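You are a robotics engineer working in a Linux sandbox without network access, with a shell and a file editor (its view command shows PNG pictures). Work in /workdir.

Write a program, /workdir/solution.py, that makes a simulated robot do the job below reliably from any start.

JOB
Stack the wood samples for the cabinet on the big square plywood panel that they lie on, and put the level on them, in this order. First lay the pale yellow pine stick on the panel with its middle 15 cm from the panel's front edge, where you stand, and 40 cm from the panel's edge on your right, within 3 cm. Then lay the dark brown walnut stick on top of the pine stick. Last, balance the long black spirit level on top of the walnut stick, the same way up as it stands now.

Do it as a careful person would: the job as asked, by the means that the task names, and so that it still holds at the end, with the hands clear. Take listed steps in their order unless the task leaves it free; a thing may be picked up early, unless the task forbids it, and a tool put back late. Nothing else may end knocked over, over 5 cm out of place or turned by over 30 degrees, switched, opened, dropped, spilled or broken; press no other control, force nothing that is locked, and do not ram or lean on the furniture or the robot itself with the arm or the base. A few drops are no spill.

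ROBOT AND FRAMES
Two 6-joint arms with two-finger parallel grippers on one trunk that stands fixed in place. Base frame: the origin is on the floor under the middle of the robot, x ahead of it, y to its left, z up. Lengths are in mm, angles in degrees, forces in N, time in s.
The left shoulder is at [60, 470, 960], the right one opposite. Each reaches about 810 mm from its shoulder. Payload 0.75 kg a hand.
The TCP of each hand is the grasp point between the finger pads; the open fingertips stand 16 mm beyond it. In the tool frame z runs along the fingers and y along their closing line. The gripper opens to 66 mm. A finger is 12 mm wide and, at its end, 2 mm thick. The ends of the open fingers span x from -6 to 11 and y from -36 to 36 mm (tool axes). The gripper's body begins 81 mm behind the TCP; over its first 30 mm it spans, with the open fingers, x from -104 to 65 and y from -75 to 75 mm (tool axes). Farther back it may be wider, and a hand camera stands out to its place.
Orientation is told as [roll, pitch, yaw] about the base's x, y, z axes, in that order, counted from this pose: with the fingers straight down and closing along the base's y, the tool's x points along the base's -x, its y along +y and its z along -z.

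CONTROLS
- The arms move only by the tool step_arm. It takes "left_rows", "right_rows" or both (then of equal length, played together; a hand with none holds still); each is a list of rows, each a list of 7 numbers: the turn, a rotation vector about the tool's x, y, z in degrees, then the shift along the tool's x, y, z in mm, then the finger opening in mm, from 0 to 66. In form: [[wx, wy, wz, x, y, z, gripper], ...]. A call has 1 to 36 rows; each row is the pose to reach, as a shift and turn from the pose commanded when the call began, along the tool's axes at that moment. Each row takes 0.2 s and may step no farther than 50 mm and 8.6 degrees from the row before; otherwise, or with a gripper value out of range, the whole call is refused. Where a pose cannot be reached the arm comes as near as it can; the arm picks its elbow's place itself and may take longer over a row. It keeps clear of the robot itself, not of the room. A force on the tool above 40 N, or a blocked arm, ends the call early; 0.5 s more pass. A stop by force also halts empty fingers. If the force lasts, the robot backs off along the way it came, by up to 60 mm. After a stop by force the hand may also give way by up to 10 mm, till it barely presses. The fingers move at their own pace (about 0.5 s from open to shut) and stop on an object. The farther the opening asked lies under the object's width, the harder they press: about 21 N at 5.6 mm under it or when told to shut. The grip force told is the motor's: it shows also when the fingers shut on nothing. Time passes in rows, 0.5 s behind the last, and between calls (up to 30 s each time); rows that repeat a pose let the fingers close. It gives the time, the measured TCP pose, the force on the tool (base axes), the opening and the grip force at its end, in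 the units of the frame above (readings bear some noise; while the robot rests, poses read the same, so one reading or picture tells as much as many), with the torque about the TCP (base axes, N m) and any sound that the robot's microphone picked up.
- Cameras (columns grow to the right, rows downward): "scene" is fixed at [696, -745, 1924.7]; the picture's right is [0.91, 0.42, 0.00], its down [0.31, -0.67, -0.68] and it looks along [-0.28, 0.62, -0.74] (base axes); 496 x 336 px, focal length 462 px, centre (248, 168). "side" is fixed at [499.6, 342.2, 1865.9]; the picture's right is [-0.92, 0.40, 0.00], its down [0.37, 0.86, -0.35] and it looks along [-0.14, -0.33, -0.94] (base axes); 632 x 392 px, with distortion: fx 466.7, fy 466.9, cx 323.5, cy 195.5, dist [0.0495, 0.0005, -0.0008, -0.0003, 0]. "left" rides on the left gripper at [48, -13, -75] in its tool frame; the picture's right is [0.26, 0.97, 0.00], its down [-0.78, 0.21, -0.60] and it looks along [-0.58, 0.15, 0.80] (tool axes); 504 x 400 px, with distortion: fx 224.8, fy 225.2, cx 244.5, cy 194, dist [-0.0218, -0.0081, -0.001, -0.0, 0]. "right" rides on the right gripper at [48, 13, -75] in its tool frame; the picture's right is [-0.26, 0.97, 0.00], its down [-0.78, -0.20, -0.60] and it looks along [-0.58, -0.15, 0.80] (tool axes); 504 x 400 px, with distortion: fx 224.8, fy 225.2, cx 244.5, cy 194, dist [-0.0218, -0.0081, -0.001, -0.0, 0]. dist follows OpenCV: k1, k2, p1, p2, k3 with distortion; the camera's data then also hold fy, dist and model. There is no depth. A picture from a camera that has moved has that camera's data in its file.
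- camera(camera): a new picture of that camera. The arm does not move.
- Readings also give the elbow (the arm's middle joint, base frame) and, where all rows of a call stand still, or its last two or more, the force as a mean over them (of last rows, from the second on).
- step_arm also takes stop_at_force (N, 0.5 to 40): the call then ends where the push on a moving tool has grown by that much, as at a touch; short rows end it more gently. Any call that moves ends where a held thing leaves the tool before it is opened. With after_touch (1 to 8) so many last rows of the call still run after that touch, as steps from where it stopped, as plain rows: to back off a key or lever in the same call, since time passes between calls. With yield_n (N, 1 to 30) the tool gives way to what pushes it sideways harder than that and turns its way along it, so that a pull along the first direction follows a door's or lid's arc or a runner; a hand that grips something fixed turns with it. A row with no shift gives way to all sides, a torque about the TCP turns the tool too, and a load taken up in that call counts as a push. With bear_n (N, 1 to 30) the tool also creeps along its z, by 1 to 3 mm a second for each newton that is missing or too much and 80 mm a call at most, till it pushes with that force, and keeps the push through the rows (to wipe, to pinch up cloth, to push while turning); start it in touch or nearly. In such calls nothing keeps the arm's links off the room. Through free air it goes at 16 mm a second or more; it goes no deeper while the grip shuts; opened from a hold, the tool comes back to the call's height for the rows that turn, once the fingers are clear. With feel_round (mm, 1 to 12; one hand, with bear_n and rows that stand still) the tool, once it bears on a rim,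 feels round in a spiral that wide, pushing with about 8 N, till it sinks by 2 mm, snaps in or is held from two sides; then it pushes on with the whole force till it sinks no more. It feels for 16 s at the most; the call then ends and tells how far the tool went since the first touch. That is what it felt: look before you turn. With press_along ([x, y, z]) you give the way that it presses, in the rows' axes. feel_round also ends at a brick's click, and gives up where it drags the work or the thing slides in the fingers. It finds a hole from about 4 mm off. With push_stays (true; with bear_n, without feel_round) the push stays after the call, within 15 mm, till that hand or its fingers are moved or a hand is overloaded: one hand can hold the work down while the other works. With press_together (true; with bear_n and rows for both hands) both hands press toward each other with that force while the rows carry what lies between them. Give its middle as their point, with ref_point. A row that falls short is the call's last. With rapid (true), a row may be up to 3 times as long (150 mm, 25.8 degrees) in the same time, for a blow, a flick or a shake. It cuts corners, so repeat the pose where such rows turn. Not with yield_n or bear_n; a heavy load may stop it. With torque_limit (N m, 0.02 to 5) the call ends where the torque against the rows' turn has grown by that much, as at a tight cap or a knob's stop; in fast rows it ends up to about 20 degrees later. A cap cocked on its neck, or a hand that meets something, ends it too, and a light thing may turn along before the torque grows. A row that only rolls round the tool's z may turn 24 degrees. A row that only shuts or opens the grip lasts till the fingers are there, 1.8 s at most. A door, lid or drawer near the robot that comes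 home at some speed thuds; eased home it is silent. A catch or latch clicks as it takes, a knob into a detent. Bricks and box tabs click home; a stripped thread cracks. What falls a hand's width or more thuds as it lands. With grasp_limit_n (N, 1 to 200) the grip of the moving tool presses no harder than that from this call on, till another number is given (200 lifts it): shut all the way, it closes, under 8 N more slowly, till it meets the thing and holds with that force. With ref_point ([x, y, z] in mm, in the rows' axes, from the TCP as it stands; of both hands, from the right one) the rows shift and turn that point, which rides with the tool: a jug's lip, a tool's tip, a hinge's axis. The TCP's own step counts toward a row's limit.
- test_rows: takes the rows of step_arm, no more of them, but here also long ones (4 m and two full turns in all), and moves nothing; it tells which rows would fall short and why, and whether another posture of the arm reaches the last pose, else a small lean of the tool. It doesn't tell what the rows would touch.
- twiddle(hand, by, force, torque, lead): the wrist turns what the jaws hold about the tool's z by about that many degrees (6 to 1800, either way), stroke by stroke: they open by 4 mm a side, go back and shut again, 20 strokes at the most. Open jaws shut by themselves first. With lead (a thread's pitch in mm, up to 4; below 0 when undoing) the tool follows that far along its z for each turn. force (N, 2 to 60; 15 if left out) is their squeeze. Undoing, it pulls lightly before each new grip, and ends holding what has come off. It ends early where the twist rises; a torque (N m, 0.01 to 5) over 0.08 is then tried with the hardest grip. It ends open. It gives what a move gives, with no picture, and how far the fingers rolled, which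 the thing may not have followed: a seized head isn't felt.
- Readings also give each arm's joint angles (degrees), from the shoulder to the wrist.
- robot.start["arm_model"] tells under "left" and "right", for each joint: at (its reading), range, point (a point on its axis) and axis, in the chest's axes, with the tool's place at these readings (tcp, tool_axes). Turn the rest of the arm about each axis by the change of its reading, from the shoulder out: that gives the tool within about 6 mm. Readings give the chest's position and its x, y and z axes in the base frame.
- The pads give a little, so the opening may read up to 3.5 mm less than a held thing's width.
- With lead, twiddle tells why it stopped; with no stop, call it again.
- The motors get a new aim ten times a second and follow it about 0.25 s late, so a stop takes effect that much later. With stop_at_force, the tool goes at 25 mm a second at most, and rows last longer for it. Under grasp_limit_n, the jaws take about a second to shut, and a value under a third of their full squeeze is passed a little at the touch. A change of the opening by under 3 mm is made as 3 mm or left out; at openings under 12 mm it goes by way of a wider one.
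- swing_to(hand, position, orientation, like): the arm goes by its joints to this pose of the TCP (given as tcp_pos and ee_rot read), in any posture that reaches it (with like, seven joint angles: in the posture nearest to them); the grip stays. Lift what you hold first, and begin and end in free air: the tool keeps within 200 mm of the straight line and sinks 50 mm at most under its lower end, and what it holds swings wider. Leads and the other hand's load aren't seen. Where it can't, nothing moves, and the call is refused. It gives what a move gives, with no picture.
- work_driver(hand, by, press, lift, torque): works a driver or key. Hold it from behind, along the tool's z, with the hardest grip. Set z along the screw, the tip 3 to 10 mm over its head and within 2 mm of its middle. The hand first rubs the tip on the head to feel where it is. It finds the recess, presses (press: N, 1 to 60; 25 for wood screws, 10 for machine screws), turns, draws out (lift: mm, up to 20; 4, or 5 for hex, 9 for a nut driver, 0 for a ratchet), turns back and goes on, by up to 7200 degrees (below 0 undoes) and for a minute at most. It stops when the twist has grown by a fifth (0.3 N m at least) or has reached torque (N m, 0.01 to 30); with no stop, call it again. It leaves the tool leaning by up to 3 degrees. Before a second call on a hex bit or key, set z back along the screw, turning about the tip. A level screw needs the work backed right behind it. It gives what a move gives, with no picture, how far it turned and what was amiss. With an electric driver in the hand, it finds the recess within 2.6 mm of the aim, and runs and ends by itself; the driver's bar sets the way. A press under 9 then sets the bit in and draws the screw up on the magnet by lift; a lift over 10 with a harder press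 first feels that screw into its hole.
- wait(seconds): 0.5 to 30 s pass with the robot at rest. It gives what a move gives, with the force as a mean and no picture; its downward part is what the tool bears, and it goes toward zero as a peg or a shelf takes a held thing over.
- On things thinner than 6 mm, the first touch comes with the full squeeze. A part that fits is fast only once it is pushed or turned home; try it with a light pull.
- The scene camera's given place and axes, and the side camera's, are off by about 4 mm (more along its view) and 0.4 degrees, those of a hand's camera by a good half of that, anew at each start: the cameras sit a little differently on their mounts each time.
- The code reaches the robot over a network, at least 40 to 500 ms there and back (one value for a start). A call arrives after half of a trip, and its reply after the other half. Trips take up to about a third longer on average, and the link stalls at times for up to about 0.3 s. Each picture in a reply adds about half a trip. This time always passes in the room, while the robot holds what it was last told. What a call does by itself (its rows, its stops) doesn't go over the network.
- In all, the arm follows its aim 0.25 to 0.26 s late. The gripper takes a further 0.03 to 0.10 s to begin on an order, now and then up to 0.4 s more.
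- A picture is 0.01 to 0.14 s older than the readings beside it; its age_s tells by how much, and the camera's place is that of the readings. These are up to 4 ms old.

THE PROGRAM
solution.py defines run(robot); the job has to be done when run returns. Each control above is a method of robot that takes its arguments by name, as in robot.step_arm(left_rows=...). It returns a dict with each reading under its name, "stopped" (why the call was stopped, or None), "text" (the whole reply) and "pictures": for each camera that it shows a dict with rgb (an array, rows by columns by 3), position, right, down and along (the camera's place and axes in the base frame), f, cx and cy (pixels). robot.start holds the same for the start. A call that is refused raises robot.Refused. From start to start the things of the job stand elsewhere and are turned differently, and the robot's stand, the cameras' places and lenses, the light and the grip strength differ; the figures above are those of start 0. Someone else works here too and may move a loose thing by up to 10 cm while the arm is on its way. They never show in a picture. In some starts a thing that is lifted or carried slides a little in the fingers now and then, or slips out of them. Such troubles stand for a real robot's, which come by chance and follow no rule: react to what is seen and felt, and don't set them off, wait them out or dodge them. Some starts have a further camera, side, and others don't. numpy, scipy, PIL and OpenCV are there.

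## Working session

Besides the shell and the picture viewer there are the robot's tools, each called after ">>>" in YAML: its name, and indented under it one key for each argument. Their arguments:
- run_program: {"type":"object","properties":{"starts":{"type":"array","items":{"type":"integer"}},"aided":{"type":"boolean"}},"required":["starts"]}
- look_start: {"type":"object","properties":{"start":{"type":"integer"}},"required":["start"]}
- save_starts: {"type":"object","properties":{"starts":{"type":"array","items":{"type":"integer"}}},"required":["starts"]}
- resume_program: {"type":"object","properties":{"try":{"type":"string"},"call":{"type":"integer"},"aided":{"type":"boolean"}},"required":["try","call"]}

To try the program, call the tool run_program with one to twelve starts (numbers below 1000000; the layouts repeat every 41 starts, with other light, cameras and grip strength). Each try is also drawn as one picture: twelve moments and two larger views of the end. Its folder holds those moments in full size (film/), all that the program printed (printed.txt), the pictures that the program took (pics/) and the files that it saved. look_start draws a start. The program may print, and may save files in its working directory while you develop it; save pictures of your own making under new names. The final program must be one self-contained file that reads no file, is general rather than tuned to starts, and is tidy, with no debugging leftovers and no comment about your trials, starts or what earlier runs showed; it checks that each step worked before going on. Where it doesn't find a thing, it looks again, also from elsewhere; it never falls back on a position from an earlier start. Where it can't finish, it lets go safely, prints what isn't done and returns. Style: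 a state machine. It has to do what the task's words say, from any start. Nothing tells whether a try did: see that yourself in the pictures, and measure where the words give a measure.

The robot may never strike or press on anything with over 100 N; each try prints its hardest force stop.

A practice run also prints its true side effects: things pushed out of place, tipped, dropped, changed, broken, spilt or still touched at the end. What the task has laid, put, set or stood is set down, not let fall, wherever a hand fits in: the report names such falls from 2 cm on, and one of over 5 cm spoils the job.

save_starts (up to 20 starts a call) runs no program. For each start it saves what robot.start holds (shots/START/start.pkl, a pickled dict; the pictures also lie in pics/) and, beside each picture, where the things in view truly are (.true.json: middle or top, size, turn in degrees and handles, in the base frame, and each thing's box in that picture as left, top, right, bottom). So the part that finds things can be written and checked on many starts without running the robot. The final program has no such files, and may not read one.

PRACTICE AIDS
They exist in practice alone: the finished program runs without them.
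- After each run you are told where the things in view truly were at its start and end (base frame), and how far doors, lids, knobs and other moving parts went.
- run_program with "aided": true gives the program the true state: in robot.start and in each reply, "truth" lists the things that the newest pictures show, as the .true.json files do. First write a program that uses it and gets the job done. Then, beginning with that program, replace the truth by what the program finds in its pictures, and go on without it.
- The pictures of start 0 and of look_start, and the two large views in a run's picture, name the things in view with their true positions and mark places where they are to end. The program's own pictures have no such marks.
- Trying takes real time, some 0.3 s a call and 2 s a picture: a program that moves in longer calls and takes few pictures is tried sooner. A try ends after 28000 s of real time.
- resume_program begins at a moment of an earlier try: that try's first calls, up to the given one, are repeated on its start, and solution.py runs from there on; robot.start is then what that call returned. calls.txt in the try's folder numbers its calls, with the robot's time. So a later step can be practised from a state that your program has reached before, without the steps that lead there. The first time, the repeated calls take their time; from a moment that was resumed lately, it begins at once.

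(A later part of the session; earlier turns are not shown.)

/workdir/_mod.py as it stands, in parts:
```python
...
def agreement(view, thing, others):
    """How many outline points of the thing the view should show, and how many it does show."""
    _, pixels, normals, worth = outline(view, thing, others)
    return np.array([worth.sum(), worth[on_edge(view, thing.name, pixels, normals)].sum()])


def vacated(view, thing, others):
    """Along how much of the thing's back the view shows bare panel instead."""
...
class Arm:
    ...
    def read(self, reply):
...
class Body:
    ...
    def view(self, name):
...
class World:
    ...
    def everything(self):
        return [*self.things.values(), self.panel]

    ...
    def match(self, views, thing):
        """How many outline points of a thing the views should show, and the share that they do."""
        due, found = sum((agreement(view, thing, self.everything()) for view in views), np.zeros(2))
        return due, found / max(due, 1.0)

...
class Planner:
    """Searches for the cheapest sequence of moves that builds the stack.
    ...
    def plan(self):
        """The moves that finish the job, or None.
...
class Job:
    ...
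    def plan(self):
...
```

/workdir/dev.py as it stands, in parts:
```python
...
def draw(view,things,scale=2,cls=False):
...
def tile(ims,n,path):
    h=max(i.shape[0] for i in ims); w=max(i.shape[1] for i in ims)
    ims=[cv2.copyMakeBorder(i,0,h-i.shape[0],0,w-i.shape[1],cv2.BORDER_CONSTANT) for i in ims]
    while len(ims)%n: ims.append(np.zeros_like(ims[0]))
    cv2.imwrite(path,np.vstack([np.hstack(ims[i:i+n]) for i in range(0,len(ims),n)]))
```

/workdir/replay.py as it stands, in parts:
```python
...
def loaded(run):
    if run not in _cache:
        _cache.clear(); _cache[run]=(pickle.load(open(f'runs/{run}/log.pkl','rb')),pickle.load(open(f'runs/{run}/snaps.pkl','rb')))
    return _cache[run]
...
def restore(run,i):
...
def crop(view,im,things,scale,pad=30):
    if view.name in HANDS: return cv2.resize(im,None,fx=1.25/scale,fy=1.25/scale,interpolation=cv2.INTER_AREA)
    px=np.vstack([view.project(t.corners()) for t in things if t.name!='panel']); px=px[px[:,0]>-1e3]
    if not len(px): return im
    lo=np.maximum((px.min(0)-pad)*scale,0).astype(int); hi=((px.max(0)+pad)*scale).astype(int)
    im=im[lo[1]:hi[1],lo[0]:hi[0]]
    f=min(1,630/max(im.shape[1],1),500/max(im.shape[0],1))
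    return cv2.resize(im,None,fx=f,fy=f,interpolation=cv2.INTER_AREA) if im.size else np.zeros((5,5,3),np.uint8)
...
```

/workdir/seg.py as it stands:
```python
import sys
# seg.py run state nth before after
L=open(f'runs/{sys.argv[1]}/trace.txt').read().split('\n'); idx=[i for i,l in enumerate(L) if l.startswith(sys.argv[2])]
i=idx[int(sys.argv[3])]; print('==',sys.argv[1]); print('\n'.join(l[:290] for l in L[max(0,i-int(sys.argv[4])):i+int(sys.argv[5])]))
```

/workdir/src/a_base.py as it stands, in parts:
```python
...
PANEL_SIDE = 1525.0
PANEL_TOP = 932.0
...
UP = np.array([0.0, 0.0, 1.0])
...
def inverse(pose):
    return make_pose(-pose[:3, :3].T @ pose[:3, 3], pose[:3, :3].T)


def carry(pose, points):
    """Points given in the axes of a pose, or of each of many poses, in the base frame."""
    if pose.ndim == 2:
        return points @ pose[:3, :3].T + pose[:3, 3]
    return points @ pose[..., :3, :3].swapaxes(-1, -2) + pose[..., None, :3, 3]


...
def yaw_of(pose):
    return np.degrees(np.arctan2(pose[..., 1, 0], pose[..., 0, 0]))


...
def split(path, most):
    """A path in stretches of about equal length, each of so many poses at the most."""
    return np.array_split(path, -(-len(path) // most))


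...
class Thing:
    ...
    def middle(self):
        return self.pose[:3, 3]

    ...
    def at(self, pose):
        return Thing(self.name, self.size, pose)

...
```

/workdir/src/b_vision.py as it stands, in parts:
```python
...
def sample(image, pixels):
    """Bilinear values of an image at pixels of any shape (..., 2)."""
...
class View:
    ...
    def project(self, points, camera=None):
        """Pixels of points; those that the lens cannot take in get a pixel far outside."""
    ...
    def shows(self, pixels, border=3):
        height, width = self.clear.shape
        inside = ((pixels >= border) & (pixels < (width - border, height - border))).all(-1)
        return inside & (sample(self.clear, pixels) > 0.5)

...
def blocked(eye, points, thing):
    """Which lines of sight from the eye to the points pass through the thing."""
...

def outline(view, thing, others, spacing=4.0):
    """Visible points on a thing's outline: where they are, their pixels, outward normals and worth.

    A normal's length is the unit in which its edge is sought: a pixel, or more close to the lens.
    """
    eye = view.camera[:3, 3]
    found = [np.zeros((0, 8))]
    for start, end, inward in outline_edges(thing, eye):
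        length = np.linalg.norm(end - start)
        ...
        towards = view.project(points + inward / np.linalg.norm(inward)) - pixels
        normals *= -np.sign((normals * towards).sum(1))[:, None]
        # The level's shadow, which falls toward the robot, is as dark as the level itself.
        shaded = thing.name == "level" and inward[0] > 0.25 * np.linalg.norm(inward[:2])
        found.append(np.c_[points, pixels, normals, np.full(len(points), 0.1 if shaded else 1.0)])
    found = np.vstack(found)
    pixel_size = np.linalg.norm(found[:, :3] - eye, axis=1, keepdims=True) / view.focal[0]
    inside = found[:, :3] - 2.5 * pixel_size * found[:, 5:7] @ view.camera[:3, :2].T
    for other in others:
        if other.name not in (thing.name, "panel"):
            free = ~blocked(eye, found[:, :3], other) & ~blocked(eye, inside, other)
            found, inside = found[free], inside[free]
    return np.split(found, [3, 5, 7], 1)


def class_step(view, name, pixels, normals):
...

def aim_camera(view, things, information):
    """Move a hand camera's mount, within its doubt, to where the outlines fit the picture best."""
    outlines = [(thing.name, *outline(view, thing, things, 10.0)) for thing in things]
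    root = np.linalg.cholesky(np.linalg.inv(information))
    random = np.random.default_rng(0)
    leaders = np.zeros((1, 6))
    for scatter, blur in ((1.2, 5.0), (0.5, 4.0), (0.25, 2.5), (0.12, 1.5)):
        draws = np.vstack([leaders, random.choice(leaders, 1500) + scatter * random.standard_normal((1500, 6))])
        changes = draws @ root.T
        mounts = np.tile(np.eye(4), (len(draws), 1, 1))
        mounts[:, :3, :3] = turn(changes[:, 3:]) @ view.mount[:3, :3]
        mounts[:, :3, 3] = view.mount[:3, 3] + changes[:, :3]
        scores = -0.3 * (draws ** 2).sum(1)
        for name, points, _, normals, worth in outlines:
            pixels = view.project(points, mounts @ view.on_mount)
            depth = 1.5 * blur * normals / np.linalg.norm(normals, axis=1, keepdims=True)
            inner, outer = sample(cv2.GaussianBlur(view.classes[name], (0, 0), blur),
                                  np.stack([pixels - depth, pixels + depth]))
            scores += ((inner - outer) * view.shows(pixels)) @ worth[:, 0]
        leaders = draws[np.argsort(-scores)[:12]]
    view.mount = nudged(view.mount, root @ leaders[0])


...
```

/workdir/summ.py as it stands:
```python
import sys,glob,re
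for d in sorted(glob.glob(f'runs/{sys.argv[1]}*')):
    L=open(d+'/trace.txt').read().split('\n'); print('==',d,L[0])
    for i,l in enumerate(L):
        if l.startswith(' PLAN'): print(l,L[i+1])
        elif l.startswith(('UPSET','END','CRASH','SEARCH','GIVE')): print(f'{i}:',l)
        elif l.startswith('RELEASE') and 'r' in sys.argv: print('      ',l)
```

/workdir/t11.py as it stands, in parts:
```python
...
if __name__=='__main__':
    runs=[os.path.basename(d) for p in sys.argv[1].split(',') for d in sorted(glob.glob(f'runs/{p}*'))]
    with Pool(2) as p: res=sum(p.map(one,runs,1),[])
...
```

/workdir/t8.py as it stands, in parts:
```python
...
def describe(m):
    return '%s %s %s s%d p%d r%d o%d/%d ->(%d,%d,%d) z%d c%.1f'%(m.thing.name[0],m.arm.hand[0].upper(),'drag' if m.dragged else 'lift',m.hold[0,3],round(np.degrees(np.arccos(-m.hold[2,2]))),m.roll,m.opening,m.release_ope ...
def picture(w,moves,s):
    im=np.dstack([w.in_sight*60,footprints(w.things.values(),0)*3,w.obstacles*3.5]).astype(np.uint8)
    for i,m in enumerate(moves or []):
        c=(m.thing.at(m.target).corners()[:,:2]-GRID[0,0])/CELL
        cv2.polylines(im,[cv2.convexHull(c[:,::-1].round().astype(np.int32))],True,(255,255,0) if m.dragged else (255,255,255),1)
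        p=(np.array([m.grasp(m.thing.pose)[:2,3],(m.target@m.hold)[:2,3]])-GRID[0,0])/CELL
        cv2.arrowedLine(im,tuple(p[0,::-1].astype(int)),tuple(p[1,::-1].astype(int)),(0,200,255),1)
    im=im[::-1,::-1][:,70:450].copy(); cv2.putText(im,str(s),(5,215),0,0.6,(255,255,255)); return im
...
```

```bash
cd /workdir && python summ.py 012 | cut -c1-130 | awk '!/no way was found/ || !seen[$2 $3 cur]++ {print} /^==/{cur=$2}' | grep -v "^ PLAN.*SURVEY\|^ PLAN.*UPSET\|PLAN [0-9.]*s *$" | head -120
```

```text
== runs/012_start18 cameras ['scene', 'side']
 PLAN 2.2s     walnut R drag s-18 p0 r0 o62/62 (352,-84,118)->(325,-150,119) z0 c0.9
 PLAN 1.7s     pine L lift s0 p24 r0 o66/66 (503,260,0)->(398,-28,-90) z79 c2.3
 PLAN 0.8s     walnut R lift s0 p24 r0 o62/62 (323,-155,119)->(398,-26,90) z80 c1.3
 PLAN 0.7s     level R lift s-36 p34 r0 o54/54 (510,-47,90)->(398,-26,90) z110 c1.7
155: UPSET the right arm stopped: stopped in row 6 (right hand): the held thing left the tool; the commanded pose is now the measu
 PLAN 0.8s     level R lift s-18 p34 r0 o54/54 (509,-48,90)->(398,-26,90) z110 c1.7
184: UPSET the level slid down to the fingertips
 PLAN 1.0s     level R lift s-36 p34 r0 o54/54 (508,-45,90)->(398,-26,90) z110 c1.7
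270: END moves 6 upsets 2
== runs/012_start19 cameras ['scene', 'side']
 PLAN 1.4s     pine L lift s-18 p24 r0 o66/66 (415,119,0)->(457,15,-50) z34 c1.4
 PLAN 1.1s     walnut R drag s-72 p0 r0 o62/62 (508,-213,87)->(360,-100,105) z0 c1.0
 PLAN 0.8s     walnut L lift s-18 p34 r0 o62/62 (359,-98,-74)->(455,15,-49) z80 c1.6
 PLAN 0.8s     level L drag s-206 p0 r28 o54/54 (623,73,-99)->(535,100,-59) z0 c1.8
 PLAN 0.7s     level L lift s-18 p34 r0 o54/54 (529,101,-61)->(456,13,-49) z110 c1.5
239: END moves 5 upsets 0
== runs/012_start20 cameras ['scene', 'side']
 PLAN 1.3s     walnut R drag s-72 p18 r0 o62/62 (421,-54,54)->(360,100,59) z0 c1.1
 PLAN 1.1s     pine L lift s-18 p34 r0 o66/66 (453,253,0)->(451,-28,-50) z64 c1.7
 PLAN 0.8s     walnut L lift s-18 p34 r0 o62/62 (360,102,-120)->(453,-30,-50) z80 c1.7
 PLAN 0.8s     level L drag s-206 p18 r14 o54/54 (608,4,-88)->(535,50,-59) z0 c1.4
 PLAN 1.0s     level L lift s-36 p34 r0 o54/54 (532,45,-61)->(452,-30,-48) z110 c1.7
249: END moves 5 upsets 0
== runs/012_start21 cameras ['scene', 'side']
 PLAN 2.4s     pine L drag s0 p0 r0 o66/66 (494,249,0)->(360,200,0) z0 c1.4
 PLAN 0.8s     pine L lift s0 p34 r0 o66/66 (360,196,0)->(403,-32,-90) z34 c1.7
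101: UPSET no way was found to bring the things to the stack
219: GIVE_UP 
220: END moves 2 upsets 15
== runs/012_start22 cameras ['scene', 'side']
 PLAN 1.0s     pine L lift s0 p24 r0 o66/66 (349,172,0)->(403,21,-50) z34 c1.3
 PLAN 0.9s     walnut L lift s-36 p24 r0 o62/62 (391,-71,-34)->(405,20,-49) z80 c1.6
 PLAN 1.0s     level L drag s-206 p18 r0 o54/54 (589,82,-76)->(500,100,-59) z0 c1.0
 PLAN 0.8s     level L lift s-18 p24 r0 o54/54 (496,99,-60)->(403,19,-49) z110 c1.4
194: UPSET no way was found to bring the things to the stack
312: GIVE_UP 
313: END moves 4 upsets 15
== runs/012_start23 cameras ['scene', 'side']
 PLAN 1.3s     pine L drag s-55 p18 r0 o66/66 (478,111,0)->(395,0,-90) z0 c1.2
 PLAN 0.9s     walnut R drag s-72 p0 r14 o62/62 (548,-180,-43)->(430,-300,-45) z0 c1.2
 PLAN 0.8s     pine R lift s0 p24 r0 o66/66 (406,4,89)->(504,-128,40) z34 c1.5
 PLAN 0.9s     walnut R lift s0 p24 r0 o62/62 (427,-299,-44)->(507,-125,40) z79 c1.4
 PLAN 1.2s     level R drag s-206 p0 r-41 o54/54 (697,-114,99)->(570,-250,59) z0 c2.8
 PLAN 0.8s     level R lift s-18 p24 r0 o54/54 (572,-249,58)->(507,-125,40) z110 c1.4
303: END moves 6 upsets 0
== runs/012_start24 cameras ['scene', 'side']
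 PLAN 10.0s     level L drag s-206 p18 r0 o54/54 (511,-68,-24)->(500,0,-14) z0 c1.0
 PLAN 2.8s     level R drag s-206 p18 r14 o54/54 (499,2,-15)->(465,-200,29) z0 c1.4
 PLAN 0.8s     pine L drag s-55 p18 r0 o66/66 (466,89,0)->(360,-50,-75) z0 c1.2
 PLAN 0.9s     pine R lift s0 p24 r0 o66/66 (363,-52,104)->(460,-84,40) z34 c1.3
 PLAN 1.2s     walnut R lift s0 p24 r0 o62/62 (582,-268,25)->(460,-83,39) z79 c1.3
 PLAN 1.2s     level R lift s-18 p24 r0 o54/54 (465,-199,30)->(461,-81,39) z110 c1.3
289: END moves 6 upsets 0
== runs/012_start25 cameras ['scene', 'side']
 PLAN 1.6s     pine R lift s0 p34 r0 o66/66 (322,44,0)->(405,-81,20) z34 c1.6
 PLAN 1.2s     walnut R lift s0 p12 r0 o62/62 (370,-189,4)->(409,-81,20) z79 c1.2
 PLAN 0.8s     level R drag s-206 p18 r-14 o54/54 (580,-58,99)->(535,-200,75) z0 c1.4
 PLAN 0.8s     level R lift s0 p24 r0 o54/54 (531,-199,76)->(408,-78,20) z110 c1.4
199: END moves 4 upsets 0
== runs/012_start26 cameras ['scene', 'side']
 PLAN 1.0s     pine R lift s0 p0 r0 o66/66 (315,-149,0)->(399,-431,29) z34 c1.2
 PLAN 0.7s     walnut R lift s0 p0 r0 o62/62 (405,-644,104)->(397,-433,30) z79 c1.3
 PLAN 0.8s     level R lift s0 p0 r0 o54/54 (531,-480,91)->(397,-432,30) z110 c1.2
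160: END moves 3 upsets 0
== runs/012_start27 cameras ['scene', 'side']
 PLAN 1.3s     pine L lift s-36 p34 r0 o66/66 (389,69,0)->(403,-76,-90) z34 c1.9
 PLAN 0.8s     walnut R lift s-36 p12 r0 o62/62 (329,-172,102)->(403,-77,90) z80 c1.3
 PLAN 0.8s     level R drag s-206 p18 r-14 o54/54 (569,19,96)->(500,-200,90) z0 c1.5
 PLAN 0.9s     level R lift s0 p24 r0 o54/54 (501,-203,89)->(402,-78,90) z110 c1.3
172: UPSET the level slid down to the fingertips
 PLAN 1.0s     level R lift s0 p24 r0 o54/54 (500,-202,89)->(402,-78,90) z110 c1.3
245: END moves 5 upsets 1
== runs/012_start28 cameras ['scene', 'side']
 PLAN 1.2s     walnut R drag s-72 p18 r0 o62/62 (471,-62,16)->(360,-50,105) z0 c1.2
 PLAN 1.3s     pine L lift s-18 p24 r0 o66/66 (362,148,0)->(453,12,-50) z34 c1.5
 PLAN 0.9s     walnut L lift s0 p34 r0 o62/62 (360,-47,-74)->(452,12,-49) z80 c1.4
 PLAN 0.8s     level L drag s-206 p18 r28 o54/54 (637,-15,-93)->(535,100,-59) z0 c2.0
 PLAN 0.8s     level L lift s-18 p34 r0 o54/54 (537,99,-60)->(450,12,-49) z110 c1.5
247: END moves 5 upsets 0
== runs/012_start29 cameras ['scene', 'side']
 PLAN 1.6s     level R drag s-206 p0 r0 o54/54 (473,-39,-2)->(500,-150,0) z0 c1.0
 PLAN 1.5s     pine L drag s-36 p12 r0 o66/66 (508,156,0)->(360,0,-90) z0 c1.2
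 PLAN 0.8s     pine R lift s0 p24 r0 o66/66 (361,0,89)->(452,-24,40) z34 c1.4
 PLAN 0.9s     walnut R lift s0 p34 r0 o62/62 (452,-242,-2)->(455,-22,40) z80 c1.5
 PLAN 0.7s     level R lift s-36 p24 r0 o54/54 (502,-149,0)->(453,-21,40) z111 c1.6
243: END moves 5 upsets 0
```

```bash
cd /workdir && sed -n 135,200p runs/012_start18/trace.txt | cut -c1-270; echo; python seg.py 012_start27 GRASP -2 0 22 | cut -c1-270
```

```text
   #111 t138 r n8 g62 [219.7, -604.5, 1155.2] [3.4, 0.6, 2.5] F [-5.8, 6.5, -12.0] w 62.4 0.1   
 SURVEY[15] 0.7s corner True goal [398.4 -28.4] l(510,-47,955|90.6) w(399,-27,993|90.2) p(398,-27,955|-89.9)  TRUTH p(405,-29,955|-90.0 t0.0) w(406,-29,993|-90.0 t0.0) l(517,-49,955|-89.0 t0.0)
PLAN 
 PLAN 0.7s
    level R lift s-36 p34 r0 o54/54 (510,-47,90)->(398,-26,90) z110 c1.7
APPROACH 
   #114 t142 r n10 g54 [385.9, -318.1, 1116.3] [3.1, -19.6, 51.9] F [-12.5, -4.5, -8.8] w 54.2 0.1   
   #115 t144 r n10 g54 [521.0, -82.8, 1046.2] [1.8, -36.0, 92.3] F [-11.8, -7.8, -1.0] w 54.2 0.0   
 LOOK[16] 0.5s [] err [-8.9  5.2 -4.5 -3.4 -1.4 -3.1] sd [0.9 2.6 1.1 0.3 0.5 0.2] l(510,-47,955|90.6) w(399,-27,993|90.3) p(398,-27,955|-90.0)  TRUTH p(405,-29,955|-90.0 t0.0) w(406,-29,993|-90.0 t0.0) l(517,-49,955|-89.0 t0.0)
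   #119 t147 r n4 g54 [519.2, -85.1, 988.0] [3.5, -36.6, 92.3] F [30.4, 17.1, 5.4] w 54.2 0.0   
   #120 t148 r n4 g54 [519.0, -88.8, 1008.3] [1.9, -37.7, 92.8] F [13.6, 7.9, -1.8] w 54.2 0.1   
 LOOK[17] 0.3s [] err [-8.8  4.6 -5.9 -3.5 -1.2 -2.9] sd [1.4 3.0 1.5 0.3 0.6 0.3] l(511,-47,955|90.2) w(399,-27,993|90.3) p(398,-27,955|-90.5)  TRUTH p(405,-29,955|-90.0 t0.0) w(406,-29,993|-90.0 t0.0) l(517,-49,955|-89.0 t0.0)
GRASP 
   #122 t150 r n4 g54 [521.7, -88.9, 984.2] [1.3, -37.7, 91.8] F [8.7, 5.0, -4.3] w 54.2 0.0   
   #123 t152 r n4 g54 [520.0, -88.1, 974.2] [1.1, -37.7, 92.4] F [25.6, 13.3, 3.7] w 54.2 0.0   
   #124 t152 r n2 g54 [519.2, -87.0, 974.2] [1.0, -37.7, 92.5] F [17.8, 8.3, 2.9] w 54.2 0.0   
   #125 t154 r n2 g54 [519.4, -87.2, 974.2] [0.9, -37.6, 92.6] F [-1.9, -1.4, -3.4] w 54.2 0.1   
   #126 t154 r n2 g54 [519.2, -86.9, 976.6] [1.1, -37.6, 92.5] F [-19.4, -11.0, -7.4] w 54.2 0.1   
   #127 t156 r n4 g0 [518.9, -87.2, 976.6] [1.3, -37.4, 92.3] F [-20.6, -11.9, -2.3] w 23.8 24.6   
LIFT [ -20.5 -110.7  -76.4   -0.1   -0.0   -0.1]
   #128 t158 r n9 g0 [517.7, -88.2, 1054.6] [0.3, -37.9, 92.9] F [8.9, 3.8, 5.3] w 0.0 20.1 stopped in row 6 (right hand): the held thing left the tool; the commanded pose is now the measured one  
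UPSET the right arm stopped: stopped in row 6 (right hand): the held thing left the tool; the commanded pose is now the measured one
RECOVER [ -21.4 -109.6    1.9   -0.9   -0.5   -0.1]
   #129 t160 r n4 g54 [517.6, -88.1, 1054.5] [0.4, -37.9, 92.9] F [5.5, 2.2, 2.5] w 53.8 0.0   
SURVEY 
   #130 t162 r n6 g54 [488.5, -104.6, 1114.4] [1.1, -37.6, 92.4] F [28.5, 15.8, 11.3] w 53.8 0.1   
   #131 t163 r n4 g54 [483.8, -107.1, 1126.4] [1.1, -37.7, 92.3] F [24.2, 14.1, 11.1] w 53.8 0.0   
   #132 t166 r n9 g54 [355.1, -356.6, 1149.0] [3.2, -20.6, 47.3] F [11.3, 3.9, 8.6] w 53.8 0.0   
   #133 t168 r n9 g54 [221.7, -605.4, 1158.5] [4.2, 0.3, 2.7] F [-5.7, 6.8, -13.1] w 53.8 0.1   
 SURVEY[18] 2.5s corner True goal [398.4 -28.4] l(509,-48,955|90.9) w(399,-27,993|90.2) p(398,-27,955|-90.0)  TRUTH p(405,-29,955|-90.0 t0.0) w(406,-29,993|-90.0 t0.0) l(516,-50,955|-89.0 t0.0)
PLAN 
 PLAN 0.8s
    level R lift s-18 p34 r0 o54/54 (509,-48,90)->(398,-26,90) z110 c1.7
APPROACH 
   #136 t174 r n10 g54 [387.1, -310.3, 1115.8] [3.5, -20.1, 52.5] F [-10.9, -4.9, -8.6] w 53.8 0.0   
   #137 t177 r n10 g54 [514.7, -72.4, 1046.5] [1.4, -37.1, 93.0] F [-26.7, -16.3, -9.8] w 53.8 0.1   
 LOOK[19] 0.6s [] err [-8.1  6.4 -5.1 -3.2 -1.1 -3.0] sd [0.9 2.0 0.9 0.3 0.5 0.2] l(510,-48,955|90.9) w(399,-27,993|90.1) p(398,-27,955|-89.8)  TRUTH p(405,-29,955|-90.0 t0.0) w(406,-29,993|-90.0 t0.0) l(516,-50,955|-89.0 t0.0)
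   #141 t179 r n4 g54 [519.8, -69.0, 1002.3] [1.9, -37.0, 92.9] F [20.2, 12.3, 7.2] w 53.8 0.1   
   #142 t180 r n2 g54 [518.8, -72.7, 997.9] [2.2, -36.7, 92.9] F [29.6, 17.6, 6.3] w 53.8 0.0   
   #143 t181 r n3 g54 [518.4, -73.3, 1008.3] [1.3, -37.2, 93.1] F [16.4, 10.3, -0.9] w 53.8 0.0   
 LOOK[20] 0.3s [] err [-8.1  5.8 -6.4 -3.3 -0.9 -2.8] sd [1.3 2.5 1.4 0.3 0.6 0.3] l(510,-48,955|90.6) w(399,-27,993|90.1) p(398,-27,955|-90.2)  TRUTH p(405,-29,955|-90.0 t0.0) w(406,-29,993|-90.0 t0.0) l(516,-50,955|-89.0 t0.0)
GRASP 
   #145 t183 r n4 g54 [519.4, -73.2, 984.8] [0.8, -37.4, 92.7] F [29.1, 16.5, 3.9] w 53.8 0.1   
   #146 t185 r n4 g54 [517.3, -71.9, 970.7] [0.9, -37.3, 92.7] F [28.3, 15.5, 3.2] w 53.8 0.2   
   #147 t186 r n4 g0 [516.0, -72.6, 971.2] [1.1, -37.1, 92.8] F [-6.4, -4.4, -2.6] w 23.8 25.3   
LIFT [ -21.3 -108.4  -76.4    0.1   -0.0    0.5]
   #148 t189 r n9 g0 [498.7, -83.3, 1070.2] [2.6, -36.6, 92.0] F [-0.2, 0.1, -13.8] w 23.8 24.9   
   #149 t190 r n3 g0 [497.0, -85.7, 1088.5] [0.7, -37.2, 93.0] F [30.5, 17.7, 6.8] w 23.8 25.4   
 LOOK[21] 0.7s [] err [-6.7  7.6 -5.5 -3.2 -0.4 -2.8] sd [0.6 1.8 0.8 0.2 0.2 0.2] l(491,-61,1043|89.3) w(399,-27,993|90.2) p(398,-28,955|-89.6)  TRUTH p(405,-29,955|-90.0 t0.0) w(406,-29,993|-90.0 t0.0) l(496,-64,1046|-90.0 t1.0)
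      off [-34.5 -92.3  11.7  -0.5   3.1  -0.9] in hand [-0.4  1.0 29.5  0.7 -3.1  1.2]
UPSET the level slid down to the fingertips
RECOVER [-34.5 -92.3  11.7  -0.5   3.1  -0.9]
   #153 t192 r n4 g0 [476.8, -98.0, 1129.1] [-0.2, -37.6, 93.6] F [29.3, 18.7, 9.4] w 23.8 25.4   
   #154 t194 r n4 g0 [479.7, -93.6, 1130.8] [-0.3, -40.5, 95.2] F [-26.7, -15.1, -18.3] w 23.8 24.7   
 WATCH 0.2s off [-17.5  35.5 131.3  -1.1  -0.3   0.0] in hand [-0.4  1.0 29.5  0.7 -3.1  1.2]  TRUTH p(405,-29,955|-90.0 t0.0) w(406,-29,993|-90.0 t0.0) l(479,-70,1089|-88.0 t3.0)
   #156 t197 r n13 g0 [515.9, -73.1, 1024.6] [1.3, -40.4, 94.4] F [-21.5, -11.7, -8.0] w 23.8 25.0   
LINE_UP [ 1.5 -0.4 24.6  0.1 -0.1  0.3]
 LOOK[22] 0.6s [] err [-7.9  6.2 -6.8 -3.2 -0.7 -2.5] sd [0.7 1.6 0.9 0.3 0.4 0.2] l(507,-49,983|92.6) w(399,-27,993|90.3) p(398,-27,955|-89.9)  TRUTH p(405,-29,955|-90.0 t0.0) w(406,-29,993|-90.0 t0.0) l(513,-51,982|-87.0 t3.0)
      off [-0.1  2.7 28.4 -0.2 -2.5  1.8] in hand [ 2.2 -0.9 25.5  0.7 -0.6 -0.0]
   #160 t200 r n3 g0 [519.4, -72.6, 1014.8] [1.2, -38.3, 92.8] F [-15.5, -11.2, -5.6] w 23.8 24.7   
 LOOK[23] 0.6s [] err [-7.4  6.6 -7.0 -3.2 -0.7 -2.5] sd [0.7 1.4 1.0 0.3 0.4 0.2] l(511,-50,973|91.1) w(399,-27,993|90.3) p(398,-28,955|-89.9)  TRUTH p(405,-29,955|-90.0 t0.0) w(406,-29,993|-90.0 t0.0) l(517,-52,972|-89.0 t1.0)
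      off [-1.3 -1.4 17.9 -0.3 -0.7  0.2] in hand [ 2.8 -0.9 25.5  0.6 -0.5 -0.1]
SET_DOWN [-1.3 -1.4 17.9 -0.3 -0.7  0.2]
   #164 t202 r n3 g0 [519.8, -70.1, 1011.5] [1.0, -38.4, 92.6] F [7.9, 3.9, 4.1] w 23.8 24.2   
   #165 t203 r n3 g0 [517.7, -69.2, 1000.6] [1.7, -38.0, 92.2] F [15.3, 7.5, 2.4] w 23.8 25.0   
   #166 t204 r n3 g0 [518.4, -68.7, 998.3] [1.5, -38.1, 92.2] F [20.5, 10.8, 7.3] w 23.8 25.1   

== 012_start27
GRASP 
   #137 t159 r n4 g54 [505.3, -207.1, 983.8] [1.2, -23.8, 88.2] F [16.8, 5.7, 3.8] w 53.8 0.0   
   #138 t161 r n5 g54 [504.2, -205.4, 973.3] [0.6, -24.5, 89.3] F [7.3, 2.3, 3.7] w 53.8 0.1   
   #139 t162 r n2 g54 [503.2, -205.3, 970.2] [1.1, -24.5, 89.0] F [-7.5, -3.9, 1.5] w 53.8 0.1   
   #140 t163 r n2 g54 [502.7, -204.9, 963.6] [1.9, -24.0, 88.5] F [-13.1, -6.1, -1.5] w 53.8 0.1   
   #141 t164 r n4 g0 [502.4, -204.9, 963.2] [2.1, -23.8, 88.3] F [-9.9, -6.3, 0.1] w 23.7 32.5   
LIFT [-125.9  -99.2  -76.5    0.3    0.0    0.0]
   #142 t167 r n9 g0 [503.2, -204.7, 1070.5] [2.7, -23.3, 88.2] F [-23.3, -10.0, -14.5] w 23.7 32.8   
   #143 t168 r n2 g0 [503.4, -205.0, 1074.3] [2.5, -23.4, 88.3] F [-19.0, -7.2, -12.5] w 23.7 33.2   
 LOOK[18] 0.4s [] err [-2.7  2.5  1.3 -0.0 -1.7  0.5] sd [0.5 1.0 1.0 0.3 0.2 0.2] l(501,-204,1041|89.7) w(402,-77,993|89.9) p(403,-78,955|-89.8)  TRUTH p(405,-81,955|-90.0 t0.0) w(404,-80,993|-90.0 t0.0) l(503,-207,1040|90.0 t1.0)
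      off [-125.8  -99.0    9.2    0.2   -0.1   -0.2] in hand [ 1.2  0.5 25.0  0.4  0.8  0.1]
UPSET the level slid down to the fingertips
RECOVER [-125.8  -99.0    9.2    0.2   -0.1   -0.2]
   #147 t171 r n8 g0 [505.4, -204.1, 1000.7] [3.6, -22.9, 87.5] F [20.1, 6.7, 0.2] w 23.7 33.0   
LINE_UP [ 0.1 -1.3 12.1  1.3  0.3 -0.6]
 LOOK[19] 0.4s [] err [-2.2  2.2 -0.1 -0.0 -1.8  0.7] sd [0.7 1.0 0.9 0.5 0.4 0.2] l(503,-203,966|89.4) w(402,-78,993|89.9) p(403,-78,955|-89.6)  TRUTH p(405,-81,955|-90.0 t0.0) w(404,-80,993|-90.0 t0.0) l(504,-207,966|89.0 t2.0)
      off [-0.3 -1.5 11.4  0.9  0.6 -0.5] in hand [ 1.0  0.1 24.2  0.6  0.6  0.2]
SET_DOWN [-0.3 -1.5 11.4  0.9  0.6 -0.5]
   #151 t173 r n3 g0 [503.8, -204.3, 994.1] [3.8, -22.8, 87.4] F [22.1, 7.7, -0.2] w 23.7 32.9   
   #152 t174 r n3 g0 [503.4, -203.9, 990.7] [3.8, -23.0, 87.5] F [22.4, 8.5, -0.3] w 23.7 32.8   
   #153 t175 r n3 g0 [503.4, -203.8, 990.3] [3.5, -23.1, 87.6] F [20.3, 7.8, 1.8] w 23.7 33.1   
   #154 t176 r n3 g0 [503.3, -203.7, 990.2] [3.1, -23.3, 87.7] F [20.5, 7.1, 5.3] w 23.7 32.8   
```

```bash
cd /workdir && sed -n 88,102p runs/012_start21/trace.txt | cut -c1-270; echo; sed -n 178,203p runs/012_start22/trace.txt | cut -c1-270
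```

```text
   #72 t94 l n3 g0 [406.6, -32.7, 975.1] [-0.6, -34.0, -88.5] F [16.4, -16.8, 7.9] w 38.4 32.4   
   #73 t95 l n3 g0 [406.5, -32.7, 975.0] [-0.4, -34.3, -88.6] F [14.2, -16.3, 8.8] w 38.4 32.8   
RELEASE [-0.6 -0.1 -1.1 -0.8  0.0 -0.4]
   #74 t97 l n4 g66 [406.5, -32.4, 974.4] [-0.4, -34.3, -88.6] F [7.6, -8.4, 3.6] w 66.0 0.0   
   #75 t99 l n7 g66 [407.3, -31.4, 1007.3] [-0.8, -33.6, -88.1] F [-6.8, 7.5, -7.1] w 66.0 0.0   
   #76 t100 l n3 g66 [406.3, -32.1, 1015.9] [-0.7, -34.1, -88.7] F [-2.5, 3.5, -6.1] w 66.0 0.0   
SURVEY 
   #77 t102 l n5 g66 [402.8, -29.4, 1088.0] [0.4, -35.5, -89.3] F [-20.7, 23.8, -14.6] w 66.0 0.1   
   #78 t105 l n10 g66 [308.6, 299.7, 1119.6] [-1.1, -17.1, -41.1] F [8.2, -6.6, 5.2] w 66.0 0.0   
   #79 t107 l n9 g66 [214.9, 600.7, 1154.3] [-2.6, -1.2, 1.3] F [-5.4, -7.1, -12.5] w 66.0 0.0   
 SURVEY[9] 0.5s corner True goal [403.5 -32.0] l(512,-59,955|88.7) w(413,-257,947|81.4) p(406,-33,955|-89.9)  TRUTH p(406,-32,955|-90.0 t0.0) w(414,-255,947|81.0 t0.0) l(514,-58,955|-91.0 t0.0)
PLAN 
 PLAN 18.5s
    
UPSET no way was found to bring the things to the stack

   #150 t165 l n3 g0 [394.3, 34.5, 1048.5] [-1.1, -22.3, -47.1] F [16.7, -20.3, 4.1] w 23.8 32.9   
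   #151 t166 l n3 g0 [394.4, 34.3, 1044.2] [-1.1, -22.3, -47.1] F [16.3, -20.9, 3.8] w 23.8 32.9   
   #152 t167 l n3 g0 [394.2, 34.4, 1042.8] [-1.1, -22.6, -47.0] F [17.0, -19.6, 4.2] w 23.8 33.0   
   #153 t169 l n3 g0 [394.4, 34.0, 1042.1] [-1.1, -23.0, -47.1] F [17.0, -21.1, 6.6] w 23.8 33.3   
   #154 t170 l n3 g0 [394.3, 34.0, 1042.1] [-1.1, -23.4, -47.0] F [13.9, -18.8, 7.6] w 23.8 32.7   
   #155 t171 l n3 g0 [394.2, 34.2, 1042.0] [-1.2, -24.0, -47.0] F [14.6, -17.5, 8.8] w 23.8 32.7   
RELEASE [ 0.7  0.2  0.7 -0.2 -1.2 -0.0]
   #156 t172 l n4 g54 [393.7, 34.8, 1040.2] [-1.0, -23.8, -47.1] F [8.9, -12.3, 4.0] w 53.8 0.0   
   #157 t174 l n7 g54 [392.0, 37.3, 1088.7] [-1.0, -24.4, -46.9] F [-10.0, 13.9, -11.2] w 53.8 0.1   
SURVEY 
   #158 t176 l n3 g54 [391.2, 38.7, 1122.1] [-1.1, -25.0, -46.8] F [-14.3, 20.1, -14.9] w 53.8 0.1   
   #159 t178 l n9 g54 [304.3, 335.0, 1135.4] [-1.2, -10.8, -21.2] F [9.6, -6.4, 8.2] w 53.8 0.1   
   #160 t180 l n8 g54 [216.4, 602.9, 1151.1] [-1.3, 1.2, 2.0] F [-5.5, -5.9, -12.4] w 53.8 0.1   
 SURVEY[20] 3.8s corner True goal [403.0  21.9] l(404,11,1001|129.7) w(404,20,993|-49.9) p(405,21,955|-49.4)  TRUTH p(407,17,955|-49.0 t0.0) w(406,17,993|-50.0 t0.0) l(406,18,1031|-50.0 t0.0)
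PLAN 
 PLAN 84.5s
    
UPSET no way was found to bring the things to the stack
RECOVER 
   #163 t212 l n4 g54 [216.9, 604.1, 1152.4] [-1.2, 1.2, 2.1] F [-1.3, -0.8, -0.2] w 53.8 0.2   
SURVEY 
 SURVEY[21] 0.7s corner True goal [403.0  21.9] l(404,11,1001|129.7) w(404,20,993|-49.9) p(405,20,955|-49.4)  TRUTH p(407,17,955|-49.0 t0.0) w(406,17,993|-50.0 t0.0) l(406,18,1031|-50.0 t0.0)
PLAN 
 PLAN 103.4s
    
UPSET no way was found to bring the things to the stack
```

```bash
cd /workdir && cat > t12.py <<'E'
"""plan from a snapshot: t12.py RUN idx"""
from replay import *
from t8 import describe,picture
import time
if __name__=='__main__':
    w,go,T,name=restore(sys.argv[1],int(sys.argv[2])); go()
    print({n:(t.middle,round(float(yaw_of(t.pose)),1)) for n,t in w.things.items()})
    P=Planner(w)
    for nm in ('stacking','shifting'):
        def wrapit(f,nm):
            cnt=[0]
            def g(things,done,yaw,*a):
                r=f(things,done,yaw,*a); cnt[0]+=1
                if cnt[0]<=int(sys.argv[3]): print(nm,done,round(float(yaw)),a,P.leeway,[describe(m) for m in r])
                return r
            return g
        setattr(P,nm,wrapit(getattr(P,nm),nm))
    t0=time.time(); moves=P.plan(); print(time.time()-t0,[describe(m) for m in moves or []])
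    cv2.imwrite('v/a.png',cv2.resize(picture(w,moves,0),None,fx=3,fy=3,interpolation=0))
E
export OMP_NUM_THREADS=1; python t12.py 012_start21 9 8 | cut -c1-260
```

```text
{'level': (array([512.3, -58.6, 955. ]), 88.7), 'walnut': (array([ 412.8, -256.5,  947.2]), 81.4), 'pine': (array([406. , -33.5, 955.1]), -89.9)}
stacking 1 -90 () 0.0 []
shifting 1 -90 ('level',) 0.0 ['l R drag s-206 p0 r0 o54/54 ->(535,-150,75) z0 c1.0', 'l L drag s-206 p34 r0 o54/54 ->(500,-100,-90) z0 c1.2', 'l R lift s-18 p34 r0 o54/54 ->(535,-150,75) z34 c1.6', 'l R lift s-18 p34 r0 o54/54 ->(290,-50,90) z109 c1.9']
stacking 1 -90 () 7.0 []
stacking 1 -90 () 7.0 []
shifting 1 -90 ('walnut',) 0.0 ['w R drag s0 p0 r0 o62/62 ->(395,-300,75) z0 c0.9', 'w R drag s18 p0 r0 o62/62 ->(430,-300,-90) z0 c1.0', 'w R lift s0 p0 r0 o62/62 ->(395,-300,75) z34 c1.0', 'w R lift s0 p0 r0 o62/62 ->(290,-200,90) z79 c1.2']
stacking 1 -90 () 7.0 []
stacking 1 -90 () 7.0 []
stacking 1 -90 () 7.0 []
stacking 1 -90 () 7.0 []
stacking 1 -90 () 7.0 []
shifting 1 -90 ('level',) 7.0 ['l R drag s-206 p0 r0 o54/54 ->(500,-150,90) z0 c1.0', 'l L drag s-206 p34 r0 o54/54 ->(500,-100,-90) z0 c1.2', 'l R lift s-18 p34 r0 o54/54 ->(500,-150,90) z34 c1.6', 'l R lift s-18 p34 r0 o54/54 ->(290,-50,90) z109 c1.9']
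shifting 1 -90 ('level',) 7.0 ['l R drag s-206 p0 r0 o54/54 ->(535,-200,75) z0 c0.9', 'l R drag s-206 p0 r0 o54/54 ->(500,-50,90) z0 c1.0', 'l R lift s0 p24 r0 o54/54 ->(535,-200,75) z34 c1.3', 'l R lift s0 p24 r0 o54/54 ->(290,-150,90) z109 c1.6']
shifting 1 -90 ('level',) 7.0 ['l R drag s-206 p0 r0 o54/54 ->(535,-200,90) z0 c1.0', 'l L drag s-206 p34 r0 o54/54 ->(500,-100,-90) z0 c1.2', 'l R lift s-18 p34 r0 o54/54 ->(535,-200,90) z34 c1.6', 'l R lift s-18 p34 r0 o54/54 ->(290,-50,90) z109 c1.9']
shifting 1 -90 ('walnut',) 7.0 ['w R drag s0 p0 r0 o62/62 ->(395,-300,75) z0 c0.9', 'w R drag s18 p0 r0 o62/62 ->(395,-300,-90) z0 c1.0', 'w R lift s0 p0 r0 o62/62 ->(395,-300,75) z34 c1.0', 'w R lift s0 p0 r0 o62/62 ->(290,-200,90) z79 c1.2']
shifting 1 -90 ('level',) 7.0 ['l R drag s-206 p0 r0 o54/54 ->(500,-150,90) z0 c1.0', 'l L drag s-206 p34 r0 o54/54 ->(500,-100,-90) z0 c1.2', 'l R lift s-18 p34 r0 o54/54 ->(500,-150,90) z34 c1.6', 'l R lift s-18 p34 r0 o54/54 ->(290,-50,90) z109 c1.9']
shifting 1 -90 ('level',) 7.0 ['l R drag s-206 p0 r0 o54/54 ->(535,-200,90) z0 c0.9', 'l R drag s18 p0 r14 o54/54 ->(535,-250,-105) z0 c1.5', 'l R lift s0 p24 r0 o54/54 ->(535,-250,90) z34 c1.4', 'l R lift s0 p24 r0 o54/54 ->(290,-100,90) z109 c1.7']
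34.735666036605835 []
```

View /workdir/v/a.png

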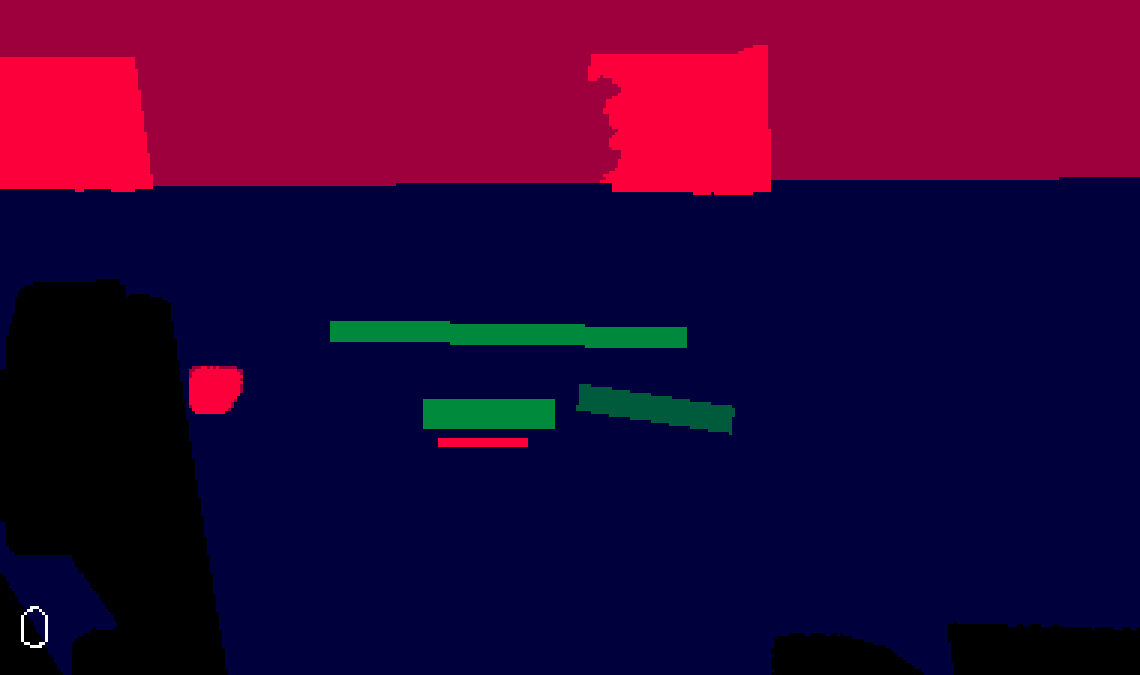

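```bash
cd /workdir && export OMP_NUM_THREADS=1; cat > t13.py <<'E'
"""credits within a survey: t13.py RUN idx"""
from replay import *
w,go,T,name=restore(sys.argv[1],int(sys.argv[2]))
cr=w.credit
def credit(views,t):
    r=cr(views,t); print(t.name,t.middle,round(float(yaw_of(t.pose)),1),'credit %.2f'%r,[(v.name,agreement(v,t,w.everything()).round().tolist(),float(vacated(v,t,w.everything()))) for v in views]); return r
w.credit=credit
before={n:t.at(t.pose) for n,t in w.things.items()}
go(); 
th=list(before.values())+[w.panel]
ims=[crop(v,draw(v,th,4,c),list(before.values()),4) for c in (False,True) for v in w.views]
tile(ims,len(w.views),'v/a.png')
E
python t13.py 012_start22 20
```

```text
level [ 403.9   20.1 1031.5] -49.9 credit 0.62 [('scene', [45.0, 33.0], 0.0), ('side', [53.0, 28.0], 0.0)]
level [ 403.9   20.1 1031.5] -49.9 credit 0.62 [('scene', [45.0, 33.0], 0.0), ('side', [53.0, 28.0], 0.0)]
level [ 403.7   20.1 1031. ] 130.1 credit 0.62 [('scene', [45.0, 32.0], 0.0), ('side', [53.0, 29.0], 0.0)]
level [ 404.   20. 1032.] 130.1 credit 0.61 [('scene', [45.0, 31.0], 0.0), ('side', [53.0, 29.0], 0.0)]
level [ 404.1   10.5 1001. ] 129.7 credit 0.77 [('scene', [27.0, 18.0], 0.0), ('side', [30.0, 26.0], 0.0)]
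level [406.    0.2 955. ] 130.1 credit 0.00 [('scene', [22.0, 0.0], 24.0), ('side', [27.0, 25.0], 0.0)]
level [396.2  13.5 955. ] -49.9 credit 0.00 [('scene', [21.0, 0.0], 12.0), ('side', [27.0, 24.0], 0.0)]
walnut [403.6  19.7 993.3] -49.9 credit 1.00 [('scene', [16.0, 16.0], 0.0), ('side', [19.0, 19.0], 0.0)]
pine [404.6  20.6 955.1] -49.4 credit 1.00 [('scene', [15.0, 15.0], 0.0), ('side', [15.0, 15.0], 0.0)]
level [ 404.1   10.5 1001. ] 129.7 credit 0.77 [('scene', [27.0, 18.0], 0.0), ('side', [30.0, 26.0], 0.0)]
walnut [403.6  19.7 993.3] -49.9 credit 1.00 [('scene', [16.0, 16.0], 0.0), ('side', [19.0, 19.0], 0.0)]
pine [404.6  20.6 955.1] -49.4 credit 1.00 [('scene', [15.0, 15.0], 0.0), ('side', [15.0, 15.0], 0.0)]
```

View /workdir/v/a.png

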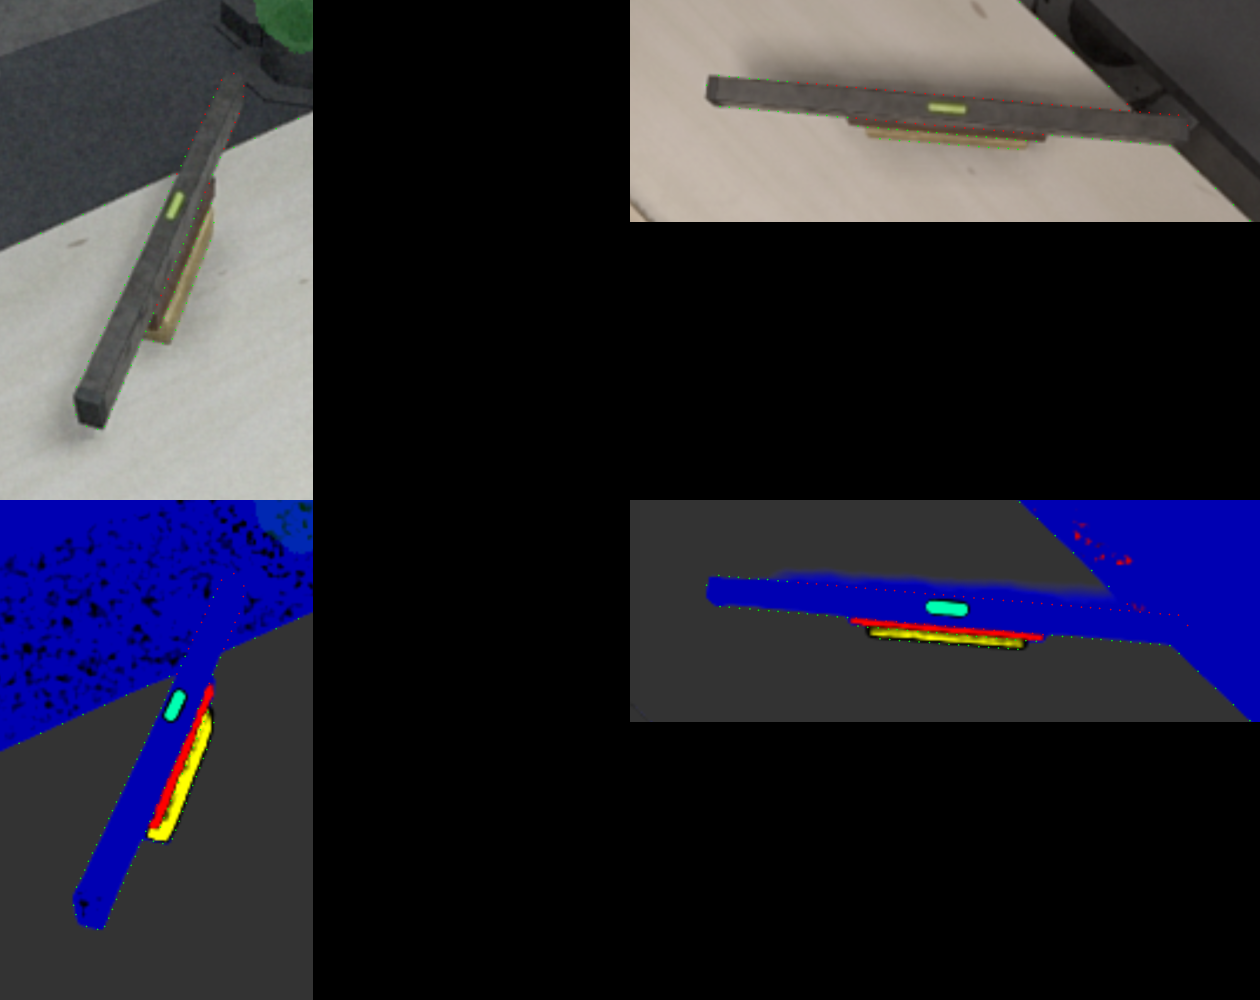

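```bash
cd /workdir && python - <<'E'
p='src/b_vision.py'; s=open(p).read()
def rep(a,b,n=1):
    global s
    assert s.count(a)==n,(a,s.count(a)); s=s.replace(a,b)
rep('''    for other in others:
        if other.name not in (thing.name, "panel"):
            free = ~blocked(eye, found[:, :3], other) & ~blocked(eye, inside, other)
            found, inside = found[free], inside[free]
''','''    for other in others:
        if other.name not in (thing.name, "panel"):
            free = ~blocked(eye, found[:, :3], other) & ~blocked(eye, inside, other)
            found, inside = found[free], inside[free]
        elif other.name == "panel" and thing.name == "level":
            found[~seen_against(eye, found[:, :3], other), 7] = 0.1  # the floor is as dark, too
''')
rep('''def outline(view, thing, others, spacing=4.0):''','''def seen_against(eye, points, panel):
    """Which lines of sight from the eye through the points end on the panel."""
    rays = points - eye
    hits = eye + rays * (PANEL_TOP - eye[2]) / np.minimum(rays[:, 2:], -1e-3)
    on_panel = carry(inverse(panel.pose), hits)[:, :2]
    return np.all((on_panel > 0) & (on_panel < PANEL_SIDE), 1)


def outline(view, thing, others, spacing=4.0):''')
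rep('''def aim_camera(view''','''def shows_vial(view, level):
    """How clearly the view shows the vial on the level's top (0 to 1); None if it cannot."""
    pixels = view.project(carry(level.pose, np.linspace((-10, 0, 1), (10, 0, 1), 5) + UP * level.size[2] / 2))
    return sample(view.classes["vial"], pixels).mean() if view.shows(pixels).all() else None


def aim_camera(view''')
open(p,'w').write(s)
E
cat > t14.py <<'E'
from replay import *
from multiprocessing import Pool
import glob,os
def one(run):
    cv2.setNumThreads(1); L=[]
    log,snaps=loaded(run); k=0
    for i,sn in enumerate(snaps):
        if sn[0]!='survey': continue
        k+=1
        if k>8: break
        w,go,T,name=restore(run,i); go()
        if 'level' not in w.things: L.append((run,i,'lost')); continue
        t=w.things['level']
        L.append((run,i,round(t.middle[2]),round(w.match(w.views,t)[1],2),[round(w.match([v],t)[1],2) for v in w.views],[None if shows_vial(v,t) is None else round(float(shows_vial(v,t)),2) for v in w.views]))
    return L
if __name__=='__main__':
    runs=[os.path.basename(d) for p in sys.argv[1].split(',') for d in sorted(glob.glob(f'runs/{p}*'))]
    with Pool(2) as p: res=sum(p.map(one,runs,1),[])
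    print(len(res))
    for r in res:
        if len(r)<4 or r[3]<0.8 or min(r[4])<0.7 or any(x is None or x<0.7 for x in r[5]): print(str(r).replace('np.float64',''))
E
export OMP_NUM_THREADS=1; time python t14.py 010,011,012
```

```text
183
('010_start0', 21, 1032, (0.71), [(0.94), (0.57)], [1.0, 1.0])
('010_start1', 21, 1032, (0.64), [(0.62), (0.64)], [1.0, 1.0])
('010_start5', 21, 1032, (0.88), [(0.68), (0.99)], [1.0, 1.0])
('011_start10', 26, 1032, (0.68), [(0.57), (0.76)], [1.0, 1.0])
('011_start11', 24, 1032, (0.73), [(0.73), (0.72)], [1.0, 1.0])
('011_start13', 27, 1032, (0.77), [(0.92), (0.66)], [1.0, 1.0])
('011_start14', 24, 1032, (0.67), [(0.78), (0.59)], [1.0, 1.0])
('011_start17', 19, 1032, (0.72), [(0.94), (0.53)], [1.0, 1.0])
('011_start8', 7, 955, (0.94), [(1.0), (0.91), (1.0)], [1.0, 1.0, None])
('011_start9', 21, 1032, (0.8), [(0.92), (0.64)], [1.0, 1.0])
('012_start19', 24, 1032, (0.72), [(0.96), (0.55)], [1.0, 1.0])
('012_start22', 20, 1001, (0.79), [(0.7), (0.87)], [0.0, 1.0])
('012_start22', 21, 1001, (0.79), [(0.69), (0.87)], [0.0, 1.0])
('012_start22', 22, 1001, (0.79), [(0.69), (0.87)], [0.0, 1.0])
('012_start22', 23, 1001, (0.79), [(0.7), (0.87)], [0.0, 1.0])
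('012_start24', 28, 1031, (0.75), [(0.99), (0.53)], [1.0, 1.0])
('012_start25', 21, 1031, (0.69), [(0.9), (0.5)], [1.0, 1.0])
('012_start27', 25, 1031, (0.64), [(0.73), (0.55)], [1.0, 1.0])
('012_start28', 24, 1032, (0.73), [(0.52), (0.89)], [1.0, 1.0])
('012_start29', 24, 1032, (0.72), [(0.76), (0.68)], [1.0, 1.0])
real	2m8.860s
user	3m58.148s
sys	0m2.234s
```

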